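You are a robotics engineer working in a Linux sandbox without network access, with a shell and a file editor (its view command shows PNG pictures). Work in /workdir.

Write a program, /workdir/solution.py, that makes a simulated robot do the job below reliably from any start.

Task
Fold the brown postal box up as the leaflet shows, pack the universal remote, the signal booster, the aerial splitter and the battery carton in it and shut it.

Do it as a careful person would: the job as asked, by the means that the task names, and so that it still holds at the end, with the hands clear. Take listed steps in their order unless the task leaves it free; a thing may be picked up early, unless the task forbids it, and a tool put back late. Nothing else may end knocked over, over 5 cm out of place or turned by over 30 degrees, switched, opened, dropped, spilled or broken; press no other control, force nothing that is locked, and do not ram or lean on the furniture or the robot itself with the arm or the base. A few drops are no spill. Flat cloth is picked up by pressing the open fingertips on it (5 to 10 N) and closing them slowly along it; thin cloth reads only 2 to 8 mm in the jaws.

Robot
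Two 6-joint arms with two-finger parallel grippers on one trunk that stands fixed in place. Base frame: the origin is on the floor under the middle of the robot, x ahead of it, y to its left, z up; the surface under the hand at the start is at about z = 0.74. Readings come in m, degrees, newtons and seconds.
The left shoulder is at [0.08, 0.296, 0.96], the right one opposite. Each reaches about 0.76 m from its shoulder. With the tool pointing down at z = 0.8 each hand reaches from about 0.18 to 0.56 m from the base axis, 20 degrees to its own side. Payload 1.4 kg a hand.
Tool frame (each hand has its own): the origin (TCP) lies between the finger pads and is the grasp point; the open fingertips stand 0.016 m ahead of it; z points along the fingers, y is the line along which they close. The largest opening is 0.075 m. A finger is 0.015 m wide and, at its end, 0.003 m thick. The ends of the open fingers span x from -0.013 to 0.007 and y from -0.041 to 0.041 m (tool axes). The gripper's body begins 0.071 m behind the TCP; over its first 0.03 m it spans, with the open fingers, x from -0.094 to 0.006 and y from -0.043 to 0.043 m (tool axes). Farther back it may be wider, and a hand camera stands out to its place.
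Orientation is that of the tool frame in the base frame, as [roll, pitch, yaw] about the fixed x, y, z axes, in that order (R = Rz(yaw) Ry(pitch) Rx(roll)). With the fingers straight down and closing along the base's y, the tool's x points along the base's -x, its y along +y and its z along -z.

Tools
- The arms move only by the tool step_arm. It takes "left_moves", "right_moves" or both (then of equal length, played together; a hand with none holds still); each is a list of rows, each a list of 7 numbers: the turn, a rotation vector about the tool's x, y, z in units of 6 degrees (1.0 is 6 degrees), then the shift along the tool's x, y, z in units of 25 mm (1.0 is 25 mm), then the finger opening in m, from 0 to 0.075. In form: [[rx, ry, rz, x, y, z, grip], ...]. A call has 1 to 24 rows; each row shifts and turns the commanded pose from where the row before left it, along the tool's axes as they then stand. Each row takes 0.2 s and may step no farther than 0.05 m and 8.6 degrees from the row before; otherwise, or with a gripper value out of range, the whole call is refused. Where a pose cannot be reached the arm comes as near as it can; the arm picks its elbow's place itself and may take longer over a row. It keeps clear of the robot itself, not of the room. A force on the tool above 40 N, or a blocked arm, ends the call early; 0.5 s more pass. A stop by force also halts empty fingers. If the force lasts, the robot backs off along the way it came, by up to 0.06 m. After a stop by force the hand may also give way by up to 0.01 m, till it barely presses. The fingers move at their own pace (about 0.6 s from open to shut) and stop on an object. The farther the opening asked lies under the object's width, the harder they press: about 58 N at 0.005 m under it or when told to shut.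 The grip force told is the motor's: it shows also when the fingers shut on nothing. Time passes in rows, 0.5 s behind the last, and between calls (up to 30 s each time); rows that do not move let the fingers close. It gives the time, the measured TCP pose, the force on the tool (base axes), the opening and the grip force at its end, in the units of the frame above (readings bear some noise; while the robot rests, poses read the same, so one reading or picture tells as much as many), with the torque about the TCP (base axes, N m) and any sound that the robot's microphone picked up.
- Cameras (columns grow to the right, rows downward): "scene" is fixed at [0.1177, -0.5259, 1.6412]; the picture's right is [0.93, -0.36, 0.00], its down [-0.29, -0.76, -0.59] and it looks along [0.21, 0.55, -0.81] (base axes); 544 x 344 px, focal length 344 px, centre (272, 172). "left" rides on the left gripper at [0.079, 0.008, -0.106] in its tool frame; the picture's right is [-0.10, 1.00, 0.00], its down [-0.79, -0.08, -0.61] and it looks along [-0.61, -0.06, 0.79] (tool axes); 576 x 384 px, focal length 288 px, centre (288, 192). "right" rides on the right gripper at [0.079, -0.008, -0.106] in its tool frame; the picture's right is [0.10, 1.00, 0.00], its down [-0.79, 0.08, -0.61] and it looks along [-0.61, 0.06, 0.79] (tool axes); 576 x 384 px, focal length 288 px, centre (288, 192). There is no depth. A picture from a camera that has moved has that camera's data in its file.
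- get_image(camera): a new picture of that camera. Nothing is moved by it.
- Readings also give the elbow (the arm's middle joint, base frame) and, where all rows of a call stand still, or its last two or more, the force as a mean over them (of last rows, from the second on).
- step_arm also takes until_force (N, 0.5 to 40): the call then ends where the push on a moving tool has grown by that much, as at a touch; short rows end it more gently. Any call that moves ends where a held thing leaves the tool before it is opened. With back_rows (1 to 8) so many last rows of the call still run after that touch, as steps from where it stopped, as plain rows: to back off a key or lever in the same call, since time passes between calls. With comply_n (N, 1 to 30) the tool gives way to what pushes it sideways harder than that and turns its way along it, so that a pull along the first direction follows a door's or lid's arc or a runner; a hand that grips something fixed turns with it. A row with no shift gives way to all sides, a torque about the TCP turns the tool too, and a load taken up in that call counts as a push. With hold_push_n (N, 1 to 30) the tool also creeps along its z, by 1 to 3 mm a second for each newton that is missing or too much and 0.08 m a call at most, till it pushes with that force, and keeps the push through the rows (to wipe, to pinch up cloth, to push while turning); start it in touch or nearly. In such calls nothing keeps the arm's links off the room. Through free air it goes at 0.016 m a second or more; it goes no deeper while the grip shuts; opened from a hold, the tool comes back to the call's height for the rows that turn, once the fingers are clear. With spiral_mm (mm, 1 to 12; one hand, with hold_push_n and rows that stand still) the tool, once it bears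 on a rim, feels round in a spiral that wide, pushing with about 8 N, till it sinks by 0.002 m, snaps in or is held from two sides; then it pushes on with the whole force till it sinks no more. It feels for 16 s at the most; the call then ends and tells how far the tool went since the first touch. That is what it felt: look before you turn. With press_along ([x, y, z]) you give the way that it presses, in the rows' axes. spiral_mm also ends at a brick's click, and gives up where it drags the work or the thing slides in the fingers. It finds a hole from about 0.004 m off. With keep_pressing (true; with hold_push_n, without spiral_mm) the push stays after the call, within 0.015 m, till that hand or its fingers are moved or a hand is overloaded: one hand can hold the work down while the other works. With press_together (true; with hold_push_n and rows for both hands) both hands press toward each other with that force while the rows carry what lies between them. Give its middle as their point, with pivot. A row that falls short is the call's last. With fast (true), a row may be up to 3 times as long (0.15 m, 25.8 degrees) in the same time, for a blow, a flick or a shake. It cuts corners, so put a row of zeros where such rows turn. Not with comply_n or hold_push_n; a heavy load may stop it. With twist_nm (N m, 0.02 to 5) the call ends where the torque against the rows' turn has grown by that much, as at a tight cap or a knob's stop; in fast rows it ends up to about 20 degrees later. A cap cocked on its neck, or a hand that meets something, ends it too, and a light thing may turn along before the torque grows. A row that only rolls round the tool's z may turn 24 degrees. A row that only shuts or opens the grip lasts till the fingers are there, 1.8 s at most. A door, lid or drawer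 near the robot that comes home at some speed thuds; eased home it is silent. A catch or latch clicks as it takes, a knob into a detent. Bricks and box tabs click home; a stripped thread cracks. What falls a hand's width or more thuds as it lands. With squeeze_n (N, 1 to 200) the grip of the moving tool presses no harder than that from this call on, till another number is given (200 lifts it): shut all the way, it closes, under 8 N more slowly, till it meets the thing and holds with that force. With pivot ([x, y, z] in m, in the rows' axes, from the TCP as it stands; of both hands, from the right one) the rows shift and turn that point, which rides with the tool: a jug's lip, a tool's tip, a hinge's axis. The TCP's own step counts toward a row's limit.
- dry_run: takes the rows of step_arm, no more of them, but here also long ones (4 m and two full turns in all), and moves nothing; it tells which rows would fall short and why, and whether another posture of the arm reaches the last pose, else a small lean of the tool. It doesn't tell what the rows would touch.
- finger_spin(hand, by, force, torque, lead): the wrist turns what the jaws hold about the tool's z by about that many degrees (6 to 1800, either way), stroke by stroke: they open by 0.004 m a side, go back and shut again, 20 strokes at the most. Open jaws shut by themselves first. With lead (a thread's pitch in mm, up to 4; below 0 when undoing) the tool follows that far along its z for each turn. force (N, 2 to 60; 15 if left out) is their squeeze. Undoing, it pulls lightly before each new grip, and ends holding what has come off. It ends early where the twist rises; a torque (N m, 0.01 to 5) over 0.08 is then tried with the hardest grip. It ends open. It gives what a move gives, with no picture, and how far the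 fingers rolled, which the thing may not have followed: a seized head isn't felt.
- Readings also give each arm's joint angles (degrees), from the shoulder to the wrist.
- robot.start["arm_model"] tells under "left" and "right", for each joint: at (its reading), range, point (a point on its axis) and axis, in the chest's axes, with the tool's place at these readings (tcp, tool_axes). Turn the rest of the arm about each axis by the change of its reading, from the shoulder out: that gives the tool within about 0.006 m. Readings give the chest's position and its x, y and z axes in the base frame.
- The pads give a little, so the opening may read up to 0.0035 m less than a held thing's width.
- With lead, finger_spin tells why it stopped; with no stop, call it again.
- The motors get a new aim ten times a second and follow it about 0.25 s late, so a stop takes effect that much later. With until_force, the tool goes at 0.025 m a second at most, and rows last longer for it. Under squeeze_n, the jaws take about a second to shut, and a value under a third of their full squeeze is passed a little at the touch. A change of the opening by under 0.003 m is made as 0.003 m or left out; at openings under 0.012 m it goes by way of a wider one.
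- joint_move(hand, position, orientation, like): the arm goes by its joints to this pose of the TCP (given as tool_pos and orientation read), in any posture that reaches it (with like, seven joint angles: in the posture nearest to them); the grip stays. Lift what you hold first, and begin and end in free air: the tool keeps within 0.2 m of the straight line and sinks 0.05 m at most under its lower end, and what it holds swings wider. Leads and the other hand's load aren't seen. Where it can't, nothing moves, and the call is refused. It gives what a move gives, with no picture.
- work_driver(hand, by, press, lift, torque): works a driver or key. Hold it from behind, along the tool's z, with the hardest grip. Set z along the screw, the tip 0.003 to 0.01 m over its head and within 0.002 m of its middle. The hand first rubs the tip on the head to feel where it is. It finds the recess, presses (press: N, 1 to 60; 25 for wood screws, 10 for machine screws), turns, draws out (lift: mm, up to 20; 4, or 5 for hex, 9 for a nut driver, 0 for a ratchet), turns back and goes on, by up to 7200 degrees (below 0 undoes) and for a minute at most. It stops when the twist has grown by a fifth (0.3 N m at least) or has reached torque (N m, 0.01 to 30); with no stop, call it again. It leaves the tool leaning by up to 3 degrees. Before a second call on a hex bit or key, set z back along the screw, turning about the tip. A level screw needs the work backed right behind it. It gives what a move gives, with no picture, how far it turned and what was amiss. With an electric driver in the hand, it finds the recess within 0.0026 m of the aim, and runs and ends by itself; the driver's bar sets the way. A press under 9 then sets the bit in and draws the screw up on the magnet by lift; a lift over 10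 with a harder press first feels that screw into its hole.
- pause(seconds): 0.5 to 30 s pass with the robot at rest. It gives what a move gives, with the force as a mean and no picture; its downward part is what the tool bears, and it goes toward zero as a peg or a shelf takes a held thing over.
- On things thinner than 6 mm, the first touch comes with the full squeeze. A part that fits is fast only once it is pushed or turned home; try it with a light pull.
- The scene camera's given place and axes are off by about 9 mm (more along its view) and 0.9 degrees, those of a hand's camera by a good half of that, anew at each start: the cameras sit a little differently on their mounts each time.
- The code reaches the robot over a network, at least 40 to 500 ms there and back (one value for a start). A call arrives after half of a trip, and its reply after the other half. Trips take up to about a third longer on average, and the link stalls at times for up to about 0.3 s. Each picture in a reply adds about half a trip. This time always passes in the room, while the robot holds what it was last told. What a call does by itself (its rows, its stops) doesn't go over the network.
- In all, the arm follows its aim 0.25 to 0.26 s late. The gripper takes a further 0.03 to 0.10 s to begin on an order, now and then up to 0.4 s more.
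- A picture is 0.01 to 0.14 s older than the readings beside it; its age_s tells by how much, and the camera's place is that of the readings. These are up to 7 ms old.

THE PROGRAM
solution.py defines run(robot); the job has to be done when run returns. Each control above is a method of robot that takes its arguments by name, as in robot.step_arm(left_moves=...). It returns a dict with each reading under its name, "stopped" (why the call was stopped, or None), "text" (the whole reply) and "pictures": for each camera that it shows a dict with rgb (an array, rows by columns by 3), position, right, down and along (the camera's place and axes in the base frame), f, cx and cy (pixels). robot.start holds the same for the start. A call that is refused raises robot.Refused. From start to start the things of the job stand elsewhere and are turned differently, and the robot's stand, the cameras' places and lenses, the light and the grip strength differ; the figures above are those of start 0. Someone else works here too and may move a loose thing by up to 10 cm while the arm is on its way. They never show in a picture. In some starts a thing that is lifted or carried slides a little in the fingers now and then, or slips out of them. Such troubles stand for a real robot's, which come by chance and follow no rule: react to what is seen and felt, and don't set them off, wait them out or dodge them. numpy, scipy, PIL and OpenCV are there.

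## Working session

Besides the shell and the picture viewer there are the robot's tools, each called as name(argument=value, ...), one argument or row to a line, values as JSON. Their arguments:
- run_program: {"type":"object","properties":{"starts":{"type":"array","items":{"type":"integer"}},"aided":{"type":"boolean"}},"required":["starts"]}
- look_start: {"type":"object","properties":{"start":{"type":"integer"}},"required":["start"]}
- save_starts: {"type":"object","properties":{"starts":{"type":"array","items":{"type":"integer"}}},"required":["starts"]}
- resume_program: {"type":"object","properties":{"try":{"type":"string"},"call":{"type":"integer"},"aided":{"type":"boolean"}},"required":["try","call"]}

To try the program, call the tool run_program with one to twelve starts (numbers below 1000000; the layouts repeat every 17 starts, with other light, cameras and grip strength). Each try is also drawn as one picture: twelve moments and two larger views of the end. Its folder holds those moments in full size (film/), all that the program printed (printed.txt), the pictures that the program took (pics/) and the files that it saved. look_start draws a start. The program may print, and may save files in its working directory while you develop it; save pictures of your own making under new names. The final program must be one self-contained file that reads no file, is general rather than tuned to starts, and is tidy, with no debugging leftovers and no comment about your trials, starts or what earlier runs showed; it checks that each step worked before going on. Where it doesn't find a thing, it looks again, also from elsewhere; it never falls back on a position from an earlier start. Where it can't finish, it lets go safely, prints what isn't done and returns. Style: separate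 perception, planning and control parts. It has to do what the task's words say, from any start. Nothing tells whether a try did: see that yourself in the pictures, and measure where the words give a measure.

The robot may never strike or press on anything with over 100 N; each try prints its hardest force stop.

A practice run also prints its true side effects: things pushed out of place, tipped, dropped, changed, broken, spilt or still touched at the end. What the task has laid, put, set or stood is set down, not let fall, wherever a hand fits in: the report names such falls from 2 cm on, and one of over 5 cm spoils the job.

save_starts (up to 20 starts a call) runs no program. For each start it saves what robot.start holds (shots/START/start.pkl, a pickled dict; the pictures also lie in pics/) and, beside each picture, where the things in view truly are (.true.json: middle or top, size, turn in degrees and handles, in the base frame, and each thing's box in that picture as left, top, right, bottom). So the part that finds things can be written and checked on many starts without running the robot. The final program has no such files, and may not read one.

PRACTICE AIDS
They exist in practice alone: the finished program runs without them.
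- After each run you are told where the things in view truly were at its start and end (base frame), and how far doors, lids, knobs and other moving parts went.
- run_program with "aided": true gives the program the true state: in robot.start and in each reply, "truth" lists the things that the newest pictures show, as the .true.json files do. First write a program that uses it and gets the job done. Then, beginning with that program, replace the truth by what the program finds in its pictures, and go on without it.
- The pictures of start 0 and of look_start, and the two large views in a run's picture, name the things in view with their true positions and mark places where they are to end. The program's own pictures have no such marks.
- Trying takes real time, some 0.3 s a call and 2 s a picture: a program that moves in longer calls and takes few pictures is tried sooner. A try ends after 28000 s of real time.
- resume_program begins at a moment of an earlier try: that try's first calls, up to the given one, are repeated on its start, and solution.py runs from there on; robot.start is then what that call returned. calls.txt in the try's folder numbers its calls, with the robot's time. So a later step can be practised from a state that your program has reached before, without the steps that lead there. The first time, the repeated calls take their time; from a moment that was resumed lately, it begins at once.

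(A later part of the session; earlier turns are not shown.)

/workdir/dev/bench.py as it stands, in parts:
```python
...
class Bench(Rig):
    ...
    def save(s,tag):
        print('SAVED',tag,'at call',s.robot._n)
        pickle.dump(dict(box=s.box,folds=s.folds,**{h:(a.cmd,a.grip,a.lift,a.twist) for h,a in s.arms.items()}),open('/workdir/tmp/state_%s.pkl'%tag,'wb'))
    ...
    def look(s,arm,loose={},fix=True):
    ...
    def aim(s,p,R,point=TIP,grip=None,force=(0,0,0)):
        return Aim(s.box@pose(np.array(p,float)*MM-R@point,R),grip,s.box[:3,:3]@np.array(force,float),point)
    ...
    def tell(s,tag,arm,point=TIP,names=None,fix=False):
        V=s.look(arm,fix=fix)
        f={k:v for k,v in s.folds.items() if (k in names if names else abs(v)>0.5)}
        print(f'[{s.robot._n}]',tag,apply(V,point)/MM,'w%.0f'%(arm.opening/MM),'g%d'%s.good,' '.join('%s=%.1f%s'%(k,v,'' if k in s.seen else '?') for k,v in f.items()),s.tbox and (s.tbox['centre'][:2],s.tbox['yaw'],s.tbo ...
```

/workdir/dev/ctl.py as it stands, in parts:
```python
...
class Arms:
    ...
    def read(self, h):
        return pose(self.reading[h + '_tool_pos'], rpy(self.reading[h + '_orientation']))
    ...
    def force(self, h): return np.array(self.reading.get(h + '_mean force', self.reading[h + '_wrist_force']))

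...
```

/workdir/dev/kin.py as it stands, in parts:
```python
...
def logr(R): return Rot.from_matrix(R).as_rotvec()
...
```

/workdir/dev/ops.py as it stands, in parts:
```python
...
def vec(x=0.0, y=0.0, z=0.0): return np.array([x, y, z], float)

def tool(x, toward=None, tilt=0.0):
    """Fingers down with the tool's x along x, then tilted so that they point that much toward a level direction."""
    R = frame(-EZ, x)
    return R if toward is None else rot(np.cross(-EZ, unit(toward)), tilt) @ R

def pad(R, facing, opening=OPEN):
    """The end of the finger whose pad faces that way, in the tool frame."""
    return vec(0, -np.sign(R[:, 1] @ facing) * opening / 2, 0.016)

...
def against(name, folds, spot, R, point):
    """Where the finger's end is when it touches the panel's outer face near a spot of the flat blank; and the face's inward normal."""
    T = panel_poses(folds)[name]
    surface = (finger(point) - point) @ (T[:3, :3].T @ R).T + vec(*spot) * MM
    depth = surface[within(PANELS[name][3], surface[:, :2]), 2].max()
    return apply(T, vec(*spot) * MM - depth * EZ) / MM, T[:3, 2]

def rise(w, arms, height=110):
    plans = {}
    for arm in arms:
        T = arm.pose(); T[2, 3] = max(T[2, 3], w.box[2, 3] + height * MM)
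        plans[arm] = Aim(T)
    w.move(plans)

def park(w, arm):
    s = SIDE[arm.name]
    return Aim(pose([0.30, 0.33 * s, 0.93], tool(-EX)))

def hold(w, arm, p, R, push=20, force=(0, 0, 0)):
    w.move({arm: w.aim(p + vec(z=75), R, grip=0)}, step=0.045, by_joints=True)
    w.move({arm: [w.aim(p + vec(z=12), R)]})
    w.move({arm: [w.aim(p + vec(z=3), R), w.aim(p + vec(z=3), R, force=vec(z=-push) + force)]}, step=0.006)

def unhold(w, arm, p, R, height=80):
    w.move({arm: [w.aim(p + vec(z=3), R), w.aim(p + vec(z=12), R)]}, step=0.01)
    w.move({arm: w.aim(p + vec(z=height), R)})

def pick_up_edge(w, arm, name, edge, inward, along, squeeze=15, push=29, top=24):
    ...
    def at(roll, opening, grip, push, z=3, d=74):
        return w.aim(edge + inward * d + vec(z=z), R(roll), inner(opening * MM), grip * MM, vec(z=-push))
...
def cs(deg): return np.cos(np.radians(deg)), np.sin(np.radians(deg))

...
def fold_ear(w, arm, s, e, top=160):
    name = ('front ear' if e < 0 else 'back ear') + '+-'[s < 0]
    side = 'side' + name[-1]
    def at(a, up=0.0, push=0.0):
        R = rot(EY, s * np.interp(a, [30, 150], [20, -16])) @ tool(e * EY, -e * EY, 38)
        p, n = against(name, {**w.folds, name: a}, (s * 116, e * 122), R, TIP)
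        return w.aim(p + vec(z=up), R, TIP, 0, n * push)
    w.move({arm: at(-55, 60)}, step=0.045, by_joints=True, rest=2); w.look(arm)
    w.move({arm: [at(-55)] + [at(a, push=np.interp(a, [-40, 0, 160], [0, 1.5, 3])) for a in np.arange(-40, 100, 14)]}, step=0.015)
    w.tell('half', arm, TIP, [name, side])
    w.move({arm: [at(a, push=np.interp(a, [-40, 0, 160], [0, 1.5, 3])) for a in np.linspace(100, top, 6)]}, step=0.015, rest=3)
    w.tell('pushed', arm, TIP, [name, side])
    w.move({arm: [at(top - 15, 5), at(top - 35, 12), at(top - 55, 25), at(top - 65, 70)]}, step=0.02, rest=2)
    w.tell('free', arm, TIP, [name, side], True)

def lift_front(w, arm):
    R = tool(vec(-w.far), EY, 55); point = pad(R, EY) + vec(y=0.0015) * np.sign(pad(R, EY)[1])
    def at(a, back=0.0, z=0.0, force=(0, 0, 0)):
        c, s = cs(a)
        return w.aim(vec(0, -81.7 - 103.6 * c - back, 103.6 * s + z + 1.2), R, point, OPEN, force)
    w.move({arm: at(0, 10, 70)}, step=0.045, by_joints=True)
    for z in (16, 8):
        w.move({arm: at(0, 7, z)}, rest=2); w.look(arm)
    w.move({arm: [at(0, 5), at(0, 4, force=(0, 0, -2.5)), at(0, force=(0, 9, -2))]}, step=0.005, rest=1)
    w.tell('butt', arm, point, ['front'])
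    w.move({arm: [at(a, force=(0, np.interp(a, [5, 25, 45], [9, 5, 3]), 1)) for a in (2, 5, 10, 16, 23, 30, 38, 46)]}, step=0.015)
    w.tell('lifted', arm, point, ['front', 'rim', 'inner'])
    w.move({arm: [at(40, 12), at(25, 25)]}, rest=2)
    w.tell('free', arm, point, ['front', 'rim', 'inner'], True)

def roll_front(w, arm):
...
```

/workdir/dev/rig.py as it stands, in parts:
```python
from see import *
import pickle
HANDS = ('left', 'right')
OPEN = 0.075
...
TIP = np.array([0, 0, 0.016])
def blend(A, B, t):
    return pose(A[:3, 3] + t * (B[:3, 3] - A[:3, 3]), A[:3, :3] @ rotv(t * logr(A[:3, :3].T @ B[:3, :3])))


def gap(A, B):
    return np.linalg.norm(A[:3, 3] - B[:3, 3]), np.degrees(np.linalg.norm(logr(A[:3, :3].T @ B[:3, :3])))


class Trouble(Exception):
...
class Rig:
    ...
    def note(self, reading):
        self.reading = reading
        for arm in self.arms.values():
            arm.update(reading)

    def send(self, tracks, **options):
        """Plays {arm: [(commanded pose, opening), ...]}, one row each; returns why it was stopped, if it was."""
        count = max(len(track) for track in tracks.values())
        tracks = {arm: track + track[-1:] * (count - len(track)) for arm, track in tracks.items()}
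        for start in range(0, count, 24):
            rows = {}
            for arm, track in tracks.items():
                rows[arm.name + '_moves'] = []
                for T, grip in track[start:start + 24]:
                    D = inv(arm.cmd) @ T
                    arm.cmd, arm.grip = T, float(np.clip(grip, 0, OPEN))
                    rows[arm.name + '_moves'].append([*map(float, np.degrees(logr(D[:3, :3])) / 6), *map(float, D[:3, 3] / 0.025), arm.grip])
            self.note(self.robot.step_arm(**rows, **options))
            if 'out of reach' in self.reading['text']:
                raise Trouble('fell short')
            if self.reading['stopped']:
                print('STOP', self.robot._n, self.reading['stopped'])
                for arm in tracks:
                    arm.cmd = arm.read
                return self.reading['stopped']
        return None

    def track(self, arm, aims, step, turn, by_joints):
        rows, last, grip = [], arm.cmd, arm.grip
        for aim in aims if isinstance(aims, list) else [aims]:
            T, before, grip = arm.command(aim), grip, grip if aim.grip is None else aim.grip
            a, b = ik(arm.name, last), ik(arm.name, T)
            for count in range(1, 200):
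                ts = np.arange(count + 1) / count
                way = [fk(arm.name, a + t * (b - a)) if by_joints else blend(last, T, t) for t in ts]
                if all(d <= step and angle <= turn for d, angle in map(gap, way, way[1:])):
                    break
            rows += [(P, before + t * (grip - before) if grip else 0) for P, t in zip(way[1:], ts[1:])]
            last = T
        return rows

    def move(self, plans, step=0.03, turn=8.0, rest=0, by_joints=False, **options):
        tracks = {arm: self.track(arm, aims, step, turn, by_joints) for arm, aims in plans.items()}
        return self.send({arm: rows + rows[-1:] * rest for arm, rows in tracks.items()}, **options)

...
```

run_program(
  starts=[0],
  aided=true,
)

```text
start 0: the program crashed; ended at 96 s after 59 calls; force stops 0; side effects: wj box is still touched; picture: runs/024_start0/film.png
truly, at the start (base frame, m): brown postal box middle [0.321, 0.082, 0.741], turned -177.0 degrees; universal remote middle [0.435, 0.46, 0.749], turned -163.0 degrees; brown postal box inside top [0.321, 0.081, 0.743], turned -177.0 degrees; signal booster middle [0.614, -0.173, 0.751], turned -76.0 degrees; aerial splitter middle [0.363, -0.322, 0.748], turned 140.0 degrees; battery carton middle [0.243, 0.437, 0.748], turned -157.0 degrees; brown postal box inner wall middle [0.312, 0.244, 0.741], turned to -0.0 degrees (shut 90.0, open 0.0); brown postal box wall top middle [0.314, 0.216, 0.741], turned to -0.0 degrees (shut 90.0, open 0.0); brown postal box lid flap middle [0.337, -0.221, 0.741], turned to 0.0 degrees (shut 90.0, open 0.0); brown postal box front wall middle [0.315, 0.188, 0.741], turned to -0.0 degrees (shut 90.0, open 0.0); brown postal box left front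 ear middle [0.441, 0.196, 0.741], turned to -0.0 degrees (shut 90.0, open 0.0); brown postal box right front ear middle [0.189, 0.183, 0.741], turned to -0.0 degrees (shut 90.0, open 0.0); brown postal box left side middle [0.447, 0.089, 0.741], turned to 0.0 degrees (shut 90.0, open 0.0); brown postal box right side middle [0.195, 0.075, 0.741], turned to 0.0 degrees (shut 90.0, open 0.0); brown postal box right lid wing middle [0.217, -0.134, 0.741], turned to 0.0 degrees (shut 90.0, open 0.0); brown postal box lid middle [0.332, -0.125, 0.741], turned to 0.0 degrees (shut 90.0, open 0.0)
truly, at the end (base frame, m): brown postal box middle [0.373, 0.048, 0.741], turned -179.0 degrees; universal remote middle [0.435, 0.46, 0.749], turned -163.0 degrees; brown postal box inside top [0.373, 0.046, 0.743], turned -179.0 degrees; signal booster middle [0.614, -0.173, 0.751], turned -76.0 degrees; aerial splitter middle [0.363, -0.322, 0.748], turned 140.0 degrees; battery carton middle [0.243, 0.437, 0.748], turned -157.0 degrees; brown postal box back wall middle [0.375, -0.058, 0.741], turned to 0.0 degrees (shut 90.0, open 0.0); brown postal box right side middle [0.271, 0.045, 0.766], turned to 88.2 degrees (shut 90.0, open 0.0); brown postal box right back ear middle [0.258, -0.056, 0.765], turned to -33.6 degrees (shut 90.0, open 0.0); brown postal box right front ear middle [0.252, 0.148, 0.766], turned to -33.5 degrees (shut 90.0, open 0.0); brown postal box lid middle [0.378, -0.159, 0.741], turned to -0.0 degrees (shut 90.0, open 0.0); brown postal box left back ear middle [0.488, -0.053, 0.765], turned to -20.8 degrees (shut 90.0, open 0.0); brown postal box left side middle [0.476, 0.051, 0.766], turned to 86.0 degrees (shut 90.0, open 0.0); brown postal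 box front wall middle [0.37, 0.154, 0.742], turned to 0.0 degrees (shut 90.0, open 0.0); brown postal box right lid wing middle [0.262, -0.165, 0.742], turned to 0.1 degrees (shut 90.0, open 0.0); brown postal box wall top middle [0.369, 0.182, 0.742], turned to 0.2 degrees (shut 90.0, open 0.0)
truly, parts that move: brown postal box inner wall turns from 90 (shut) to 0 (open) degrees: -0 at the start, -0 to -0 on the way, -0 at the end; brown postal box wall top turns from 90 (shut) to 0 (open) degrees: -0 at the start, -0 to 0.2 on the way, 0.2 at the end; brown postal box lid flap turns from 90 (shut) to 0 (open) degrees: 0 at the start, 0 to 0 on the way, 0 at the end; brown postal box front wall turns from 90 (shut) to 0 (open) degrees: -0 at the start, -0 to 0.1 on the way, 0 at the end; brown postal box left front ear turns from 90 (shut) to 0 (open) degrees: -0 at the start, -47.1 to -0 on the way, -23.1 at the end; brown postal box right front ear turns from 90 (shut) to 0 (open) degrees: -0 at the start, -67.1 to 0.1 on the way, -33.5 at the end; brown postal box left side turns from 90 (shut) to 0 (open) degrees: 0 at the start, 0 to 151.4 on the way, 86 at the end; brown postal box right side turns from 90 (shut) to 0 (open) degrees: 0 at the start, 0 to 157.4 on the way, 88.2 at the end
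[9] rolled [-82.2 -21.8   1.3] w64 g39 side-=38.7 ([0.322, 0.083], -177.0, 0)
[11] let go [-85.5 -19.5  31.7] w74 g116 side-=14.7 ([0.322, 0.082], -177.0, 0)
[20] pushed F22 [-73.1 -27.6  20.4] w75 g49 side-=151.4 ([0.321, 0.083], -177.0, 0)
[22] free [-119.3  -23.6   37.5] w74 g99 side-=86.4 front ear-=-23.1 back ear-=-20.8 ([0.321, 0.083], -177.0, 0)
[33] dragged [   9.8 -104.5   86.7] w0 g203 side-=86.4? front ear-=-23.1 back ear-=-20.8? ([0.374, 0.048], -179.0, 0)
[41] rolled [ 83.7 -25.4   2.1] w62 g48 side+=36.3 ([0.372, 0.048], -178.0, 0)
[43] let go [ 86.6 -20.6  27.7] w75 g100 side+=13.4 ([0.372, 0.048], -178.0, 0)
[52] pushed F10 [ 67.9 -23.6  19.5] w75 g116 side+=157.4 ([0.373, 0.048], -179.0, 0)
[54] free [122.5 -25.9  35.5] w75 g164 side+=88.2 front ear+=-33.5 back ear+=-33.6 side-=86.0 front ear-=-23.1? back ear-=-20.8 ([0.373, 0.048], -179.0, 0)
SAVED b at call 57
Traceback (most recent call last):
  File "solution.py", line 21, in run
    for s in (-1,1): fold_ear(w,F,s,-1)
                     ~~~~~~~~^^^^^^^^^^
  File "/workdir/dev/ops.py", line 123, in fold_ear
    w.move({arm: at(-55, 60)}, step=0.045, by_joints=True, rest=2); w.look(arm)
    ~~~~~~^^^^^^^^^^^^^^^^^^^^^^^^^^^^^^^^^^^^^^^^^^^^^^^^^^^^^^^^
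  File "/workdir/dev/rig.py", line 113, in move
    tracks = {arm: self.track(arm, aims, step, turn, by_joints) for arm, aims in plans.items()}
                   ~~~~~~~~~~^^^^^^^^^^^^^^^^^^^^^^^^^^^^^^^^^^
  File "/workdir/dev/rig.py", line 101, in track
    T, before, grip = arm.command(aim), grip, grip if aim.grip is None else aim.grip
                      ~~~~~~~~~~~^^^^^
  File "/workdir/dev/rig.py", line 59, in command
    raise Trouble(f'the {self.name} arm cannot reach {T[:3, 3].round(3)}')
rig.Trouble: the left arm cannot reach [0.5 0.1 0.8]
```

```bash
cd /workdir; head -12 runs/024*/printed.txt
```

```text
[9] rolled [-82.2 -21.8   1.3] w64 g39 side-=38.7 ([0.322, 0.083], -177.0, 0)
[11] let go [-85.5 -19.5  31.7] w74 g116 side-=14.7 ([0.322, 0.082], -177.0, 0)
[20] pushed F22 [-73.1 -27.6  20.4] w75 g49 side-=151.4 ([0.321, 0.083], -177.0, 0)
[22] free [-119.3  -23.6   37.5] w74 g99 side-=86.4 front ear-=-23.1 back ear-=-20.8 ([0.321, 0.083], -177.0, 0)
[33] dragged [   9.8 -104.5   86.7] w0 g203 side-=86.4? front ear-=-23.1 back ear-=-20.8? ([0.374, 0.048], -179.0, 0)
[41] rolled [ 83.7 -25.4   2.1] w62 g48 side+=36.3 ([0.372, 0.048], -178.0, 0)
[43] let go [ 86.6 -20.6  27.7] w75 g100 side+=13.4 ([0.372, 0.048], -178.0, 0)
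[52] pushed F10 [ 67.9 -23.6  19.5] w75 g116 side+=157.4 ([0.373, 0.048], -179.0, 0)
[54] free [122.5 -25.9  35.5] w75 g164 side+=88.2 front ear+=-33.5 back ear+=-33.6 side-=86.0 front ear-=-23.1? back ear-=-20.8 ([0.373, 0.048], -179.0, 0)
SAVED b at call 57
Traceback (most recent call last):
```

```bash
cd /workdir && python - <<'E'
s=open('dev/ops.py').read()
old=s[s.index("    def at(a, up=0.0, push=0.0):"):s.index("    w.move({arm: at(-55, 60)}")]
s=s.replace(old,'''    def at(a, up=0.0, push=0.0, opening=None):
        R = rot(EY, s * np.interp(a, [50, 150], [5, -14])) @ tool(e * EY, -e * EY, 38)
        opening = np.interp(a, [-30, 10, 70, 110], [0.065, 0.04, 0.03, 0.014]) if opening is None else opening
        point = pad(R, vec(-s), opening)
        p, n = against(name, {**w.folds, name: a}, (s * 116, e * 122), R, point)
        return w.aim(p + vec(z=up), R, point, opening, n * push)
''')
s=s.replace("[at(top - 15, 5), at(top - 35, 12), at(top - 55, 25), at(top - 65, 70)]","[at(top - back, up, 0, 0.014) for back, up in ((15, 5), (35, 12), (55, 25), (65, 70))]")
open('dev/ops.py','w').write(s)
E
cat > solution.py <<'E'
import sys; sys.path.insert(0,'/workdir/dev')
from bench import *
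from ops import *
def run(robot):
    w=Bench(robot,'b'); F,L=w.F,w.L
    RH=tool(vec(-w.far),-EY,32); p=vec(20,60)
    hold(w,L,p,RH)
    for s in (-1,1): fold_ear(w,F,s,-1)
    rise(w,[F]); unhold(w,L,p,RH); w.save('c')
    w.move({L:park(w,L)},by_joints=True,step=0.045)
    RH=tool(vec(-w.far),EY,32); p=vec(22,-35)
    hold(w,F,p,RH)
    for s in (-1,1): fold_ear(w,L,s,1)
    rise(w,[L]); unhold(w,F,p,RH); w.save('d')
    w.move({F:w.aim(vec(0,-130,110),tool(vec(-w.far)))},rest=2); w.tell('start',F,fix=True)
    pick_up_edge(w,F,'inner',vec(18,-185.3),EY,vec(-w.far),top=33)
    RH=tool(vec(-w.far),-EY,32); p=vec(20,15)
    hold(w,L,p,RH)
    roll_front(w,F); w.save('f')
E
```

```text
(no output)
```

resume_program(
  try="024_start0",
  call=56,
  aided=true,
)

```text
start 0: the program ran to its end; ended at 206 s after 75 calls; force stops 0; side effects: wj box is still touched; picture: runs/025_start0/film.png
truly, at the start (base frame, m): brown postal box middle [0.321, 0.082, 0.741], turned -177.0 degrees; universal remote middle [0.435, 0.46, 0.749], turned -163.0 degrees; brown postal box inside top [0.321, 0.081, 0.743], turned -177.0 degrees; signal booster middle [0.614, -0.173, 0.751], turned -76.0 degrees; aerial splitter middle [0.363, -0.322, 0.748], turned 140.0 degrees; battery carton middle [0.243, 0.437, 0.748], turned -157.0 degrees; brown postal box inner wall middle [0.312, 0.244, 0.741], turned to -0.0 degrees (shut 90.0, open 0.0); brown postal box wall top middle [0.314, 0.216, 0.741], turned to -0.0 degrees (shut 90.0, open 0.0); brown postal box lid flap middle [0.337, -0.221, 0.741], turned to 0.0 degrees (shut 90.0, open 0.0); brown postal box front wall middle [0.315, 0.188, 0.741], turned to -0.0 degrees (shut 90.0, open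 0.0); brown postal box left front ear middle [0.441, 0.196, 0.741], turned to -0.0 degrees (shut 90.0, open 0.0); brown postal box right front ear middle [0.189, 0.183, 0.741], turned to -0.0 degrees (shut 90.0, open 0.0); brown postal box left side middle [0.447, 0.089, 0.741], turned to 0.0 degrees (shut 90.0, open 0.0); brown postal box right side middle [0.195, 0.075, 0.741], turned to 0.0 degrees (shut 90.0, open 0.0); brown postal box right lid wing middle [0.217, -0.134, 0.741], turned to 0.0 degrees (shut 90.0, open 0.0); brown postal box lid middle [0.332, -0.125, 0.741], turned to 0.0 degrees (shut 90.0, open 0.0)
truly, at the end (base frame, m): brown postal box middle [0.378, 0.054, 0.741], turned -180.0 degrees; universal remote middle [0.435, 0.46, 0.749], turned -163.0 degrees; brown postal box inside top [0.378, 0.053, 0.743], turned -180.0 degrees; signal booster middle [0.614, -0.173, 0.751], turned -76.0 degrees; aerial splitter middle [0.363, -0.322, 0.748], turned 140.0 degrees; battery carton middle [0.243, 0.437, 0.748], turned -157.0 degrees; brown postal box inner wall middle [0.377, 0.152, 0.802], turned to 66.1 degrees (shut 90.0, open 0.0); brown postal box wall top middle [0.377, 0.169, 0.782], turned to 20.7 degrees (shut 90.0, open 0.0); brown postal box right back ear middle [0.303, -0.026, 0.767], turned to 85.4 degrees (shut 90.0, open 0.0); brown postal box back wall middle [0.379, -0.052, 0.741], turned to 0.0 degrees (shut 90.0, open 0.0); brown postal box front wall middle [0.377, 0.152, 0.76], turned to 50.2 degrees (shut 90.0, open 0.0); brown postal box right front ear middle [0.304, 0.135, 0.767], turned to 85.4 degrees (shut 90.0, open 0.0); brown postal box left back ear middle [0.454, -0.024, 0.767], turned to 88.0 degrees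 (shut 90.0, open 0.0); brown postal box left front ear middle [0.451, 0.135, 0.767], turned to 85.7 degrees (shut 90.0, open 0.0); brown postal box left side middle [0.481, 0.055, 0.766], turned to 87.0 degrees (shut 90.0, open 0.0); brown postal box lid middle [0.379, -0.153, 0.741], turned to -0.0 degrees (shut 90.0, open 0.0)
truly, parts that move: brown postal box inner wall turns from 90 (shut) to 0 (open) degrees: -0 at the start, -0 to 121.3 on the way, 66.1 at the end; brown postal box wall top turns from 90 (shut) to 0 (open) degrees: -0 at the start, -0 to 44.5 on the way, 20.7 at the end; brown postal box lid flap turns from 90 (shut) to 0 (open) degrees: 0 at the start, 0 to 0 on the way, 0 at the end; brown postal box front wall turns from 90 (shut) to 0 (open) degrees: -0 at the start, -0.1 to 91.5 on the way, 50.2 at the end; brown postal box left front ear turns from 90 (shut) to 0 (open) degrees: -0 at the start, -47.1 to 161 on the way, 85.7 at the end; brown postal box right front ear turns from 90 (shut) to 0 (open) degrees: -0 at the start, -67.1 to 160.2 on the way, 85.4 at the end; brown postal box left side turns from 90 (shut) to 0 (open) degrees: 0 at the start, 0 to 151.4 on the way, 87 at the end; brown postal box right side turns from 90 (shut) to 0 (open) degrees: 0 at the start, 0 to 157.4 on the way, 87.3 at the end
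20.4] w14 g190 side-=76.7 front ear-=161.0 ([0.373, 0.048], -179.0, 0)
[12] free [-52.7 -82.1  90.7] w14 g225 side-=76.7 front ear-=85.7 ([0.373, 0.048], -179.0, 0)
[16] half [ 39.4 -86.1  23.1] w24 g207 side+=88.7 front ear+=90.1 ([0.373, 0.048], -179.0, 0)
[18] pushed [ 77.9 -38.7  18.2] w14 g168 side+=81.1 front ear+=160.2 ([0.373, 0.048], -179.0, 0)
[20] free [ 54.3 -78.   93.5] w14 g222 side+=81.1 front ear+=85.3 ([0.373, 0.048], -178.0, 0)
SAVED c at call 23
[31] half [-45.4  88.9  19. ] w24 g70 side-=84.0 back ear-=88.1 ([0.377, 0.051], -179.0, 0)
[33] pushed [-83.7  35.5  20.3] w14 g59 side-=82.7 back ear-=166.0 ([0.377, 0.051], -179.0, 0)
[35] free [-52.5  82.   86.8] w14 g87 side-=82.7 back ear-=88.6 ([0.377, 0.051], -179.0, 0)
[39] half [41.6 85.6 26.6] w24 g64 side+=85.1 back ear+=89.5 ([0.377, 0.051], -179.0, 0)
[41] pushed [79.5 35.7 18.3] w14 g55 side+=79.1 back ear+=160.5 ([0.377, 0.05], -179.0, 0)
[43] free [56.2 79.1 91.8] w14 g89 side+=78.4 back ear+=85.5 ([0.377, 0.05], -179.0, 0)
SAVED d at call 46
[48] start [   1.7 -125.7  114.7] w0 g135 side+=78.4 front ear+=85.3 back ear+=85.5 side-=82.8? front ear-=83.4 back ear-=88.6 ([0.378, 0.051], -179.0, 0)
[56] rolled [  19.4 -115.3    5.3] w61 g58 inner=34.6 ([0.378, 0.054], -179.0, 0)
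[58] let go [  20.4 -119.4   28.3] w75 g86 inner=12.0 ([0.378, 0.054], -179.0, 0)
[65] under [  14.4 -178.7    1.3] w0 g56 front=-0.0 rim=2.6 inner=13.0 ([0.378, 0.052], -180.0, 0)
[67] up [ 11.6 -84.8  80.8] w0 g94 front=80.2 rim=9.2 inner=20.6 side+=78.4 front ear+=87.1 side-=82.5 front ear-=87.8 ([0.378, 0.052], -180.0, 0)
[69] over [ 11.6 -67.9  50.7] w53 g77 front=91.5 rim=31.1 inner=59.8 side+=80.2 front ear+=98.0 side-=82.2 front ear-=99.8 ([0.378, 0.052], -180.0, 0)
SAVED e at call 69
  [70] ['stopped in row 7 (left hand): the held thing left the tool; the commanded pose is now the measured one']
STOP 70 stopped in row 7 (left hand): the held thing left the tool; the commanded pose is now the measured one
[71] down [ 12.4 -70.3  35.5] w28 g33 front=89.0 rim=23.3 inner=105.3 side+=83.3 front ear+=89.5 side-=83.4 front ear-=89.5 ([0.378, 0.052], -180.0, 0)
[74] clamp [ 12.8 -76.4  29.2] w14 g40 front=90.1 rim=44.5 inner=121.3 side+=86.9 front ear+=89.7 side-=86.9 front ear-=89.7 ([0.378, 0.052], -180.0, 0)
[76] free [ 16.  -78.7  94.6] w50 g77 front=50.2 rim=20.7 inner=66.1 side+=87.3 front ear+=85.4 back ear+=85.4 side-=87.0 front ear-=85.7 back ear-=88.0 ([0.378, 0.054], -180.0, 0)
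SAVED f at call 76
```

```bash
cd /workdir; head -14 runs/025*/printed.txt
```

```text
[8] half [-43.5 -88.   17.8] w23 g174 side-=86.1 front ear-=88.3 ([0.373, 0.048], -179.0, 0)
[10] pushed [-80.6 -39.2  20.4] w14 g190 side-=76.7 front ear-=161.0 ([0.373, 0.048], -179.0, 0)
[12] free [-52.7 -82.1  90.7] w14 g225 side-=76.7 front ear-=85.7 ([0.373, 0.048], -179.0, 0)
[16] half [ 39.4 -86.1  23.1] w24 g207 side+=88.7 front ear+=90.1 ([0.373, 0.048], -179.0, 0)
[18] pushed [ 77.9 -38.7  18.2] w14 g168 side+=81.1 front ear+=160.2 ([0.373, 0.048], -179.0, 0)
[20] free [ 54.3 -78.   93.5] w14 g222 side+=81.1 front ear+=85.3 ([0.373, 0.048], -178.0, 0)
SAVED c at call 23
[31] half [-45.4  88.9  19. ] w24 g70 side-=84.0 back ear-=88.1 ([0.377, 0.051], -179.0, 0)
[33] pushed [-83.7  35.5  20.3] w14 g59 side-=82.7 back ear-=166.0 ([0.377, 0.051], -179.0, 0)
[35] free [-52.5  82.   86.8] w14 g87 side-=82.7 back ear-=88.6 ([0.377, 0.051], -179.0, 0)
[39] half [41.6 85.6 26.6] w24 g64 side+=85.1 back ear+=89.5 ([0.377, 0.051], -179.0, 0)
[41] pushed [79.5 35.7 18.3] w14 g55 side+=79.1 back ear+=160.5 ([0.377, 0.05], -179.0, 0)
[43] free [56.2 79.1 91.8] w14 g89 side+=78.4 back ear+=85.5 ([0.377, 0.05], -179.0, 0)
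SAVED d at call 46
```

```bash
cd /workdir
python - <<'E'
s=open('dev/rig.py').read()
a=s.index("    def send(self"); b=s.index("    def track(self")
s=s[:a]+'''    def send(self, tracks, **options):
        """Plays {arm: [(commanded pose, opening), ...]}, one row each; returns why it was stopped, if it was."""
        count = max(len(track) for track in tracks.values())
        tracks = {arm: track + track[-1:] * (count - len(track)) for arm, track in tracks.items()}
        start = 0
        while start < count:
            rows = {}
            for arm, track in tracks.items():
                rows[arm.name + '_moves'] = []
                for T, grip in track[start:start + 24]:
                    distance, angle = gap(arm.cmd, T)
                    T = blend(arm.cmd, T, 1 / max(1, distance / 0.049, angle / 8.5))
                    D = inv(arm.cmd) @ T
                    arm.cmd, arm.grip = T, float(np.clip(grip, 0, OPEN))
                    rows[arm.name + '_moves'].append([*map(float, np.degrees(logr(D[:3, :3])) / 6), *map(float, D[:3, 3] / 0.025), arm.grip])
            self.note(self.robot.step_arm(**rows, **options))
            if 'out of reach' in self.reading['text']:
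                raise Trouble('fell short')
            stopped = self.reading['stopped']
            if not stopped:
                start += 24
                continue
            for arm in tracks:
                arm.cmd = arm.read
            if 'held thing' not in stopped:
                return stopped
            start += int(re.search(r'row (\\d+)', stopped).group(1)) - 1 or 1
            start = min(start, count - 1)
        return None

'''+s[b:]
s=s.replace("import pickle","import pickle, re")
open('dev/rig.py','w').write(s)
s=open('dev/ops.py').read()
a=s.index('def lift_front')
s=s[:a]+'''def square_side(w, arm, s, e):
    name = 'side' + '+-'[s < 0]
    R = tool(e * EY, -e * EY, 30); point = pad(R, vec(-s), 0.04)
    def at(x, z, push=0.0):
        return w.aim(vec(s * x, e * 25, z), R, point, 0.04, vec(-s * push))
    w.move({arm: [at(122, 85), at(122, 33)]})
    w.move({arm: [at(108, 33), at(101, 33, 3)]}, step=0.008, rest=3)
    w.tell('squared', arm, point, [name])
    w.move({arm: [at(118, 33), at(118, 85)]}, rest=1)
    w.tell('free', arm, point, [name])

FRONT = ['front', 'rim', 'inner', 'front ear+', 'front ear-', 'side+', 'side-']

def front_aim(w, y, z, tilt, opening, force=(0, 0, 0)):
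    R = tool(vec(-w.far), EY, tilt)
    return w.aim(vec(-12 * w.far, y, z), R, pad(R, -EY, opening * MM), opening * MM, force)

def rolling(w, a, opening, tilt=10, r=32):
    c, s = cs(a); off = np.interp(a, [0, 90], [5, 1.5])
    return front_aim(w, -79 + r * s - off * c, 53 + r * c + off * s, tilt, opening, vec(0, c, -s) * np.interp(a, [0, 40, 100, 130], [3, 5, 5, 2]))

def raise_front(w, arm):
    at = lambda *a: front_aim(w, *a)
    def rising(a):
        c, s = cs(a)
        return at(-81.7 - 80 * c - 5 * s, 1.5 + 80 * s - 5 * c, np.interp(a, [30, 90], [45, 15]), 0, vec(0, s, c) * 2.5)
    w.move({arm: [at(-205, 30, 45, 0), at(-200, 8, 45, 0)]}, rest=2); w.look(arm)
    w.move({arm: [at(-195, 2, 45, 0), at(-175, 2, 45, 0)] + [rising(a) for a in np.arange(10, 91, 10)]}, step=0.015, rest=1)
    w.tell('up', arm, TIP, FRONT)
    w.move({arm: [rolling(w, a, o) for a, o in ((15, 0), (30, 20), (45, 35), (60, 45), (75, 50), (85, 52))]}, step=0.01, rest=1)
    w.tell('over', arm, TIP, FRONT)

def press_rim(w, arm):
    at = lambda *a: front_aim(w, *a)
    w.move({arm: [at(-50, 56, 20, 42, (0, 2, -6)), at(-58, 56, 27, 32, (0, 2, -8)), at(-68, 55, 33, 20, (0, 3, -12)), at(-70, 52.5, 33, 18, (0, 5, -22))]}, step=0.004, rest=6)
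    w.tell('rim F%.0f' % arm.force[2], arm, TIP, FRONT)
    w.move({arm: [at(-68, 52, 33, 20, (0, 3, -12)), at(-58, 50, 27, 32, (0, 2, -8)), at(-48, 48, 17, 44, (0, 2, -6))]}, step=0.004)
    w.tell('out', arm, TIP, FRONT)

def tuck_inner(w, arm):
    at = lambda *a: front_aim(w, *a)
    w.move({arm: [rolling(w, a, o) for a, o in ((105, 44), (120, 38), (135, 30))]}, step=0.005, rest=1)
    w.tell('down F%.0f' % arm.force[2], arm, TIP, FRONT)
    if arm.force[2] > 25: raise Trouble('jam')
    w.move({arm: [at(-62, 22, 7, 22), at(-68, 18, 3, 15), at(-71, 16, 0, 12)]}, step=0.004, rest=3)
    w.tell('near', arm, TIP, FRONT)
    a = at(-73.4, 14, 0, 9.8); a.grip = 0
    w.move({arm: a}, rest=8, squeeze_n=30)
    w.tell('clamp', arm, TIP, FRONT)
    a = at(-73.4, 7, 0, 9.8); a.grip = 0
    w.move({arm: a}, step=0.002, rest=3)
    w.tell('drawn F%.0f' % arm.force[2], arm, TIP, FRONT)
    w.move({arm: [at(-65, 14, 0, 26), at(-58, 22, 0, 50), at(-58, 100, 0, 50)]}, rest=2, squeeze_n=200)
    w.tell('free', arm, TIP, None, True)
'''
open('dev/ops.py','w').write(s)
E
cat > solution.py <<'E'
import sys; sys.path.insert(0,'/workdir/dev')
from bench import *
from ops import *
def run(robot):
    w=Bench(robot,'d'); F,L=w.F,w.L
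    w.move({F:park(w,F)},by_joints=True,step=0.045)
    RH=tool(vec(-w.far),EY,32); p=vec(22,-30)
    hold(w,F,p,RH)
    for s in (1,-1): square_side(w,L,s,1)
    rise(w,[L]); unhold(w,F,p,RH)
    w.move({L:w.aim(vec(20,150,110),tool(vec(-w.far),-EY,32))},by_joints=True)
    pick_up_edge(w,F,'inner',vec(18,-185.3),EY,vec(-w.far),top=33)
    RH=tool(vec(-w.far),-EY,32); p=vec(20,15)
    hold(w,L,p,RH)
    raise_front(w,F); w.save('e')
    press_rim(w,F)
    tuck_inner(w,F); w.save('f')
E
```

```text
(no output)
```

resume_program(
  try="025_start0",
  call=101,
  aided=true,
)

```text
start 0: the program ran to its end; ended at 239 s after 52 calls; force stops 0; side effects: wj box is still touched; picture: runs/026_start0/film.png
truly, at the start (base frame, m): brown postal box middle [0.321, 0.082, 0.741], turned -177.0 degrees; universal remote middle [0.435, 0.46, 0.749], turned -163.0 degrees; brown postal box inside top [0.321, 0.081, 0.743], turned -177.0 degrees; signal booster middle [0.614, -0.173, 0.751], turned -76.0 degrees; aerial splitter middle [0.363, -0.322, 0.748], turned 140.0 degrees; battery carton middle [0.243, 0.437, 0.748], turned -157.0 degrees; brown postal box inner wall middle [0.312, 0.244, 0.741], turned to -0.0 degrees (shut 90.0, open 0.0); brown postal box wall top middle [0.314, 0.216, 0.741], turned to -0.0 degrees (shut 90.0, open 0.0); brown postal box lid flap middle [0.337, -0.221, 0.741], turned to 0.0 degrees (shut 90.0, open 0.0); brown postal box front wall middle [0.315, 0.188, 0.741], turned to -0.0 degrees (shut 90.0, open 0.0); brown postal box left front ear middle [0.441, 0.196, 0.741], turned to -0.0 degrees (shut 90.0, open 0.0); brown postal box right front ear middle [0.189, 0.183, 0.741], turned to -0.0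 degrees (shut 90.0, open 0.0); brown postal box left side middle [0.447, 0.089, 0.741], turned to 0.0 degrees (shut 90.0, open 0.0); brown postal box right side middle [0.195, 0.075, 0.741], turned to 0.0 degrees (shut 90.0, open 0.0); brown postal box right lid wing middle [0.217, -0.134, 0.741], turned to 0.0 degrees (shut 90.0, open 0.0); brown postal box lid middle [0.332, -0.125, 0.741], turned to 0.0 degrees (shut 90.0, open 0.0)
truly, at the end (base frame, m): brown postal box middle [0.38, 0.056, 0.741], turned 180.0 degrees; universal remote middle [0.435, 0.46, 0.749], turned -163.0 degrees; brown postal box inside top [0.38, 0.055, 0.743], turned 180.0 degrees; signal booster middle [0.614, -0.173, 0.751], turned -76.0 degrees; aerial splitter middle [0.363, -0.322, 0.748], turned 140.0 degrees; battery carton middle [0.243, 0.437, 0.748], turned -157.0 degrees; brown postal box inner wall middle [0.38, 0.148, 0.801], turned to 36.3 degrees (shut 90.0, open 0.0); brown postal box right back ear middle [0.305, -0.024, 0.766], turned to 85.4 degrees (shut 90.0, open 0.0); brown postal box wall top middle [0.38, 0.168, 0.783], turned to 55.3 degrees (shut 90.0, open 0.0); brown postal box back wall middle [0.379, -0.05, 0.741], turned to -0.0 degrees (shut 90.0, open 0.0); brown postal box front wall middle [0.38, 0.154, 0.761], turned to 50.3 degrees (shut 90.0, open 0.0); brown postal box right front ear middle [0.307, 0.137, 0.767], turned to 86.4 degrees (shut 90.0, open 0.0); brown postal box left back ear middle [0.455, -0.023, 0.767], turned to 88.4 degrees (shut 90.0, open 0.0); brown postal box left front ear middle [0.454, 0.137, 0.767], turned to 85.7 degrees (shut 90.0, open 0.0); brown postal box left side middle [0.483, 0.056, 0.766], turned to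 87.0 degrees (shut 90.0, open 0.0); brown postal box lid middle [0.379, -0.151, 0.741], turned to 0.0 degrees (shut 90.0, open 0.0)
truly, parts that move: brown postal box inner wall turns from 90 (shut) to 0 (open) degrees: -0 at the start, -0 to 65.2 on the way, 36.3 at the end; brown postal box wall top turns from 90 (shut) to 0 (open) degrees: -0 at the start, -0 to 97.5 on the way, 55.3 at the end; brown postal box lid flap turns from 90 (shut) to 0 (open) degrees: 0 at the start, 0 to 0 on the way, 0 at the end; brown postal box front wall turns from 90 (shut) to 0 (open) degrees: -0 at the start, -0.1 to 90.5 on the way, 50.3 at the end; brown postal box left front ear turns from 90 (shut) to 0 (open) degrees: -0 at the start, -23.1 to 161 on the way, 85.7 at the end; brown postal box right front ear turns from 90 (shut) to 0 (open) degrees: -0 at the start, -33.5 to 160.2 on the way, 86.4 at the end; brown postal box left side turns from 90 (shut) to 0 (open) degrees: 0 at the start, 0 to 92 on the way, 87 at the end; brown postal box right side turns from 90 (shut) to 0 (open) degrees: 0 at the start, 0 to 92 on the way, 89 at the end
[8] squared [101.9  25.2  34.4] w40 g62 side+=92.0 ([0.379, 0.051], -180.0, 0)
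[10] free [118.5  28.3  81.2] w40 g50 side+=89.0 ([0.379, 0.051], -180.0, 0)
[13] squared [-102.4   31.3   27.8] w40 g67 side-=92.0 ([0.379, 0.051], -180.0, 0)
[15] free [-118.    26.3   81.4] w40 g45 side-=87.0 ([0.379, 0.051], -180.0, 0)
[27] rolled [  19.4 -113.5    4.7] w63 g58 inner=30.3 ([0.379, 0.053], -180.0, 0)
[29] let go [  20.  -119.3   28.5] w75 g86 inner=9.6 ([0.379, 0.053], -180.0, 0)
[36] up [ 11.7 -84.6  80.9] w0 g94 front=79.8 rim=12.7 inner=17.9 side+=87.5 front ear+=88.6 side-=85.8 front ear-=88.3 ([0.379, 0.052], -180.0, 0)
[38] over [ 12.2 -67.5  52.9] w50 g83 front=87.9 rim=58.2 inner=30.6 side+=87.5 front ear+=89.4 side-=85.7 front ear-=90.3 ([0.379, 0.052], -180.0, 0)
SAVED e at call 38
[40] rim F17 [ 12.8 -78.3  44.7] w17 g111 front=86.7 rim=91.0 inner=25.0 side+=89.1 front ear+=89.4 side-=89.1 front ear-=89.4 ([0.379, 0.052], -180.0, 0)
[42] out [ 11.9 -68.5  38.8] w44 g55 front=90.4 rim=83.2 inner=20.5 side+=89.2 front ear+=89.9 side-=88.8 front ear-=91.5 ([0.379, 0.052], -180.0, 0)
  [43] ['stopped in row 7 (left hand): the held thing left the tool; the commanded pose is now the measured one']
[45] down F10 [ 12.2 -70.7  31.6] w28 g34 front=88.1 rim=97.5 inner=36.3 side+=90.2 front ear+=90.0 side-=90.2 front ear-=90.0 ([0.379, 0.052], -180.0, 0)
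[47] near [ 12.6 -75.3  28.8] w16 g37 front=88.7 rim=95.6 inner=64.3 side+=90.2 front ear+=89.5 side-=90.2 front ear-=89.5 ([0.379, 0.052], -180.0, 0)
[49] clamp [ 12.9 -73.7  29.5] w17 g57 front=88.8 rim=95.0 inner=64.9 side+=90.2 front ear+=89.5 side-=90.2 front ear-=89.5 ([0.379, 0.052], -180.0, 0)
[51] drawn F33 [ 17.5 -73.6  23.3] w17 g33 front=88.8 rim=94.8 inner=65.2 side+=90.2 front ear+=89.5 side-=90.2 front ear-=89.5 ([0.379, 0.052], -180.0, 0)
[53] free [ 16.2 -77.4  95.9] w50 g83 front=50.3 rim=55.3 inner=36.3 side+=89.0 front ear+=86.4 back ear+=85.4 side-=87.0 front ear-=85.7 back ear-=88.4 ([0.38, 0.056], 180.0, 0)
SAVED f at call 53
```

```bash
cd /workdir; head -8 runs/026*/printed.txt
```

```text
[8] squared [101.9  25.2  34.4] w40 g62 side+=92.0 ([0.379, 0.051], -180.0, 0)
[10] free [118.5  28.3  81.2] w40 g50 side+=89.0 ([0.379, 0.051], -180.0, 0)
[13] squared [-102.4   31.3   27.8] w40 g67 side-=92.0 ([0.379, 0.051], -180.0, 0)
[15] free [-118.    26.3   81.4] w40 g45 side-=87.0 ([0.379, 0.051], -180.0, 0)
[27] rolled [  19.4 -113.5    4.7] w63 g58 inner=30.3 ([0.379, 0.053], -180.0, 0)
[29] let go [  20.  -119.3   28.5] w75 g86 inner=9.6 ([0.379, 0.053], -180.0, 0)
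[36] up [ 11.7 -84.6  80.9] w0 g94 front=79.8 rim=12.7 inner=17.9 side+=87.5 front ear+=88.6 side-=85.8 front ear-=88.3 ([0.379, 0.052], -180.0, 0)
[38] over [ 12.2 -67.5  52.9] w50 g83 front=87.9 rim=58.2 inner=30.6 side+=87.5 front ear+=89.4 side-=85.7 front ear-=90.3 ([0.379, 0.052], -180.0, 0)
```

```bash
cd /workdir && python - <<'E'
s=open('dev/ops.py').read()
a=s.index('def tuck_inner')
s=s[:a]+'''def tuck_inner(w, arm):
    at = lambda *a: front_aim(w, *a)
    w.move({arm: [at(-46, 50, 6, 41, (0, 0, -5)), at(-46, 40, 3, 39, (0, 0, -5))]}, step=0.004, rest=1)
    w.tell('down F%.0f' % arm.force[2], arm, TIP, FRONT)
    if arm.force[2] > 25: raise Trouble('jam')
    w.move({arm: [at(-46, 25, 0, 38, (0, 0, -4)), at(-47, 10, 0, 36, (0, 0, -2))]}, step=0.005, rest=2)
    w.tell('near F%.0f' % arm.force[2], arm, TIP, FRONT)
    w.move({arm: [at(-55, 10, 0, 28), at(-61, 10, 0, 22)]}, step=0.003, rest=2)
    w.tell('tabs F%.0f' % arm.force[2], arm, TIP, FRONT)
    a = at(-73.4, 11, 0, 9.8); a.grip = 0
    w.move({arm: a}, step=0.003, rest=5)
    w.tell('clamp', arm, TIP, FRONT)
    w.move({arm: [at(-65, 14, 0, 26), at(-58, 22, 0, 50), at(-58, 100, 0, 50)]}, rest=2, squeeze_n=200)
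    w.tell('free', arm, TIP, None, True)
'''
open('dev/ops.py','w').write(s)
E
cat > solution.py <<'E'
import sys; sys.path.insert(0,'/workdir/dev')
from bench import *
from ops import *
def run(robot):
    w=Bench(robot,'e'); F,L=w.F,w.L
    tuck_inner(w,F); w.save('f')
E
```

```text
(no output)
```

resume_program(
  try="026_start0",
  call=138,
  aided=true,
)

```text
start 0: the program ran to its end; ended at 231 s after 11 calls; force stops 0; side effects: wj box is still touched; picture: runs/027_start0/film.png
truly, at the start (base frame, m): brown postal box middle [0.321, 0.082, 0.741], turned -177.0 degrees; universal remote middle [0.435, 0.46, 0.749], turned -163.0 degrees; brown postal box inside top [0.321, 0.081, 0.743], turned -177.0 degrees; signal booster middle [0.614, -0.173, 0.751], turned -76.0 degrees; aerial splitter middle [0.363, -0.322, 0.748], turned 140.0 degrees; battery carton middle [0.243, 0.437, 0.748], turned -157.0 degrees; brown postal box inner wall middle [0.312, 0.244, 0.741], turned to -0.0 degrees (shut 90.0, open 0.0); brown postal box wall top middle [0.314, 0.216, 0.741], turned to -0.0 degrees (shut 90.0, open 0.0); brown postal box lid flap middle [0.337, -0.221, 0.741], turned to 0.0 degrees (shut 90.0, open 0.0); brown postal box front wall middle [0.315, 0.188, 0.741], turned to -0.0 degrees (shut 90.0, open 0.0); brown postal box left front ear middle [0.441, 0.196, 0.741], turned to -0.0 degrees (shut 90.0, open 0.0); brown postal box right front ear middle [0.189, 0.183, 0.741], turned to -0.0 degrees (shut 90.0, open 0.0); brown postal box left side middle [0.447, 0.089, 0.741], turned to 0.0 degrees (shut 90.0, open 0.0); brown postal box right side middle [0.195, 0.075, 0.741], turned to 0.0 degrees (shut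 90.0, open 0.0); brown postal box right lid wing middle [0.217, -0.134, 0.741], turned to 0.0 degrees (shut 90.0, open 0.0); brown postal box lid middle [0.332, -0.125, 0.741], turned to 0.0 degrees (shut 90.0, open 0.0)
truly, at the end (base frame, m): brown postal box middle [0.379, 0.052, 0.741], turned -180.0 degrees; universal remote middle [0.435, 0.46, 0.749], turned -163.0 degrees; brown postal box inside top [0.379, 0.05, 0.743], turned -180.0 degrees; signal booster middle [0.614, -0.173, 0.751], turned -76.0 degrees; aerial splitter middle [0.363, -0.322, 0.748], turned 140.0 degrees; battery carton middle [0.243, 0.437, 0.748], turned -157.0 degrees; brown postal box wall top middle [0.379, 0.13, 0.792], turned to 69.6 degrees (shut 90.0, open 0.0); brown postal box right back ear middle [0.305, -0.029, 0.766], turned to 85.4 degrees (shut 90.0, open 0.0); brown postal box inner wall middle [0.379, 0.126, 0.769], turned to 108.6 degrees (shut 90.0, open 0.0); brown postal box front wall middle [0.379, 0.133, 0.766], turned to 89.8 degrees (shut 90.0, open 0.0); brown postal box back wall middle [0.379, -0.054, 0.741], turned to 0.0 degrees (shut 90.0, open 0.0); brown postal box left back ear middle [0.454, -0.027, 0.767], turned to 88.5 degrees (shut 90.0, open 0.0); brown postal box left side middle [0.481, 0.052, 0.766], turned to 88.4 degrees (shut 90.0, open 0.0); brown postal box lid middle [0.379, -0.155, 0.741], turned to -0.0 degrees (shut 90.0, open 0.0); brown postal box right lid wing middle [0.264, -0.159, 0.742], turned to 0.1 degrees (shut 90.0, open 0.0); brown postal box left lid wing middle [0.495, -0.158, 0.742], turned to 0.0 degrees (shut 90.0, open 0.0)
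truly, parts that move: brown postal box inner wall turns from 90 (shut) to 0 (open) degrees: -0 at the start, -0 to 110.4 on the way, 108.6 at the end; brown postal box wall top turns from 90 (shut) to 0 (open) degrees: -0 at the start, -0 to 98 on the way, 69.6 at the end; brown postal box lid flap turns from 90 (shut) to 0 (open) degrees: 0 at the start, 0 to 0 on the way, 0 at the end; brown postal box front wall turns from 90 (shut) to 0 (open) degrees: -0 at the start, -0.1 to 90.5 on the way, 89.8 at the end; brown postal box left front ear turns from 90 (shut) to 0 (open) degrees: -0 at the start, -0 to 92.1 on the way, 89.6 at the end; brown postal box right front ear turns from 90 (shut) to 0 (open) degrees: -0 at the start, -0 to 91.6 on the way, 89.6 at the end; brown postal box left side turns from 90 (shut) to 0 (open) degrees: 0 at the start, 0 to 92 on the way, 88.4 at the end; brown postal box right side turns from 90 (shut) to 0 (open) degrees: 0 at the start, 0 to 92 on the way, 89.7 at the end
[3] down F4 [ 10.7 -65.9  39.6] w38 g22 front=88.9 rim=85.4 inner=29.8 side+=88.7 front ear+=91.0 side-=88.6 front ear-=92.1 ([0.379, 0.052], -180.0, 0)
[5] near F7 [ 13.4 -66.5  12.6] w35 g27 front=90.5 rim=98.0 inner=47.9 side+=90.3 front ear+=91.6 side-=90.4 front ear-=91.9 ([0.379, 0.052], -180.0, 0)
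  [6] ['stopped in row 5 (left hand): the held thing left the tool; the commanded pose is now the measured one']
[8] tabs F4 [ 13.6 -73.5  11.8] w22 g22 front=88.5 rim=81.8 inner=81.8 side+=89.7 front ear+=89.5 side-=88.8 front ear-=89.5 ([0.379, 0.052], -180.0, 0)
[10] clamp [ 13.4 -79.   11.8] w8 g29 front=90.0 rim=69.7 inner=110.4 side+=89.7 front ear+=89.6 side-=88.4 front ear-=89.6 ([0.379, 0.052], -180.0, 0)
[12] free [ 13.6 -82.2  95.1] w50 g70 front=89.8 rim=69.6 inner=108.6 side+=89.7 front ear+=89.6 back ear+=85.4 side-=88.4 front ear-=89.6 back ear-=88.5 ([0.379, 0.052], -180.0, 0)
SAVED f at call 12
```

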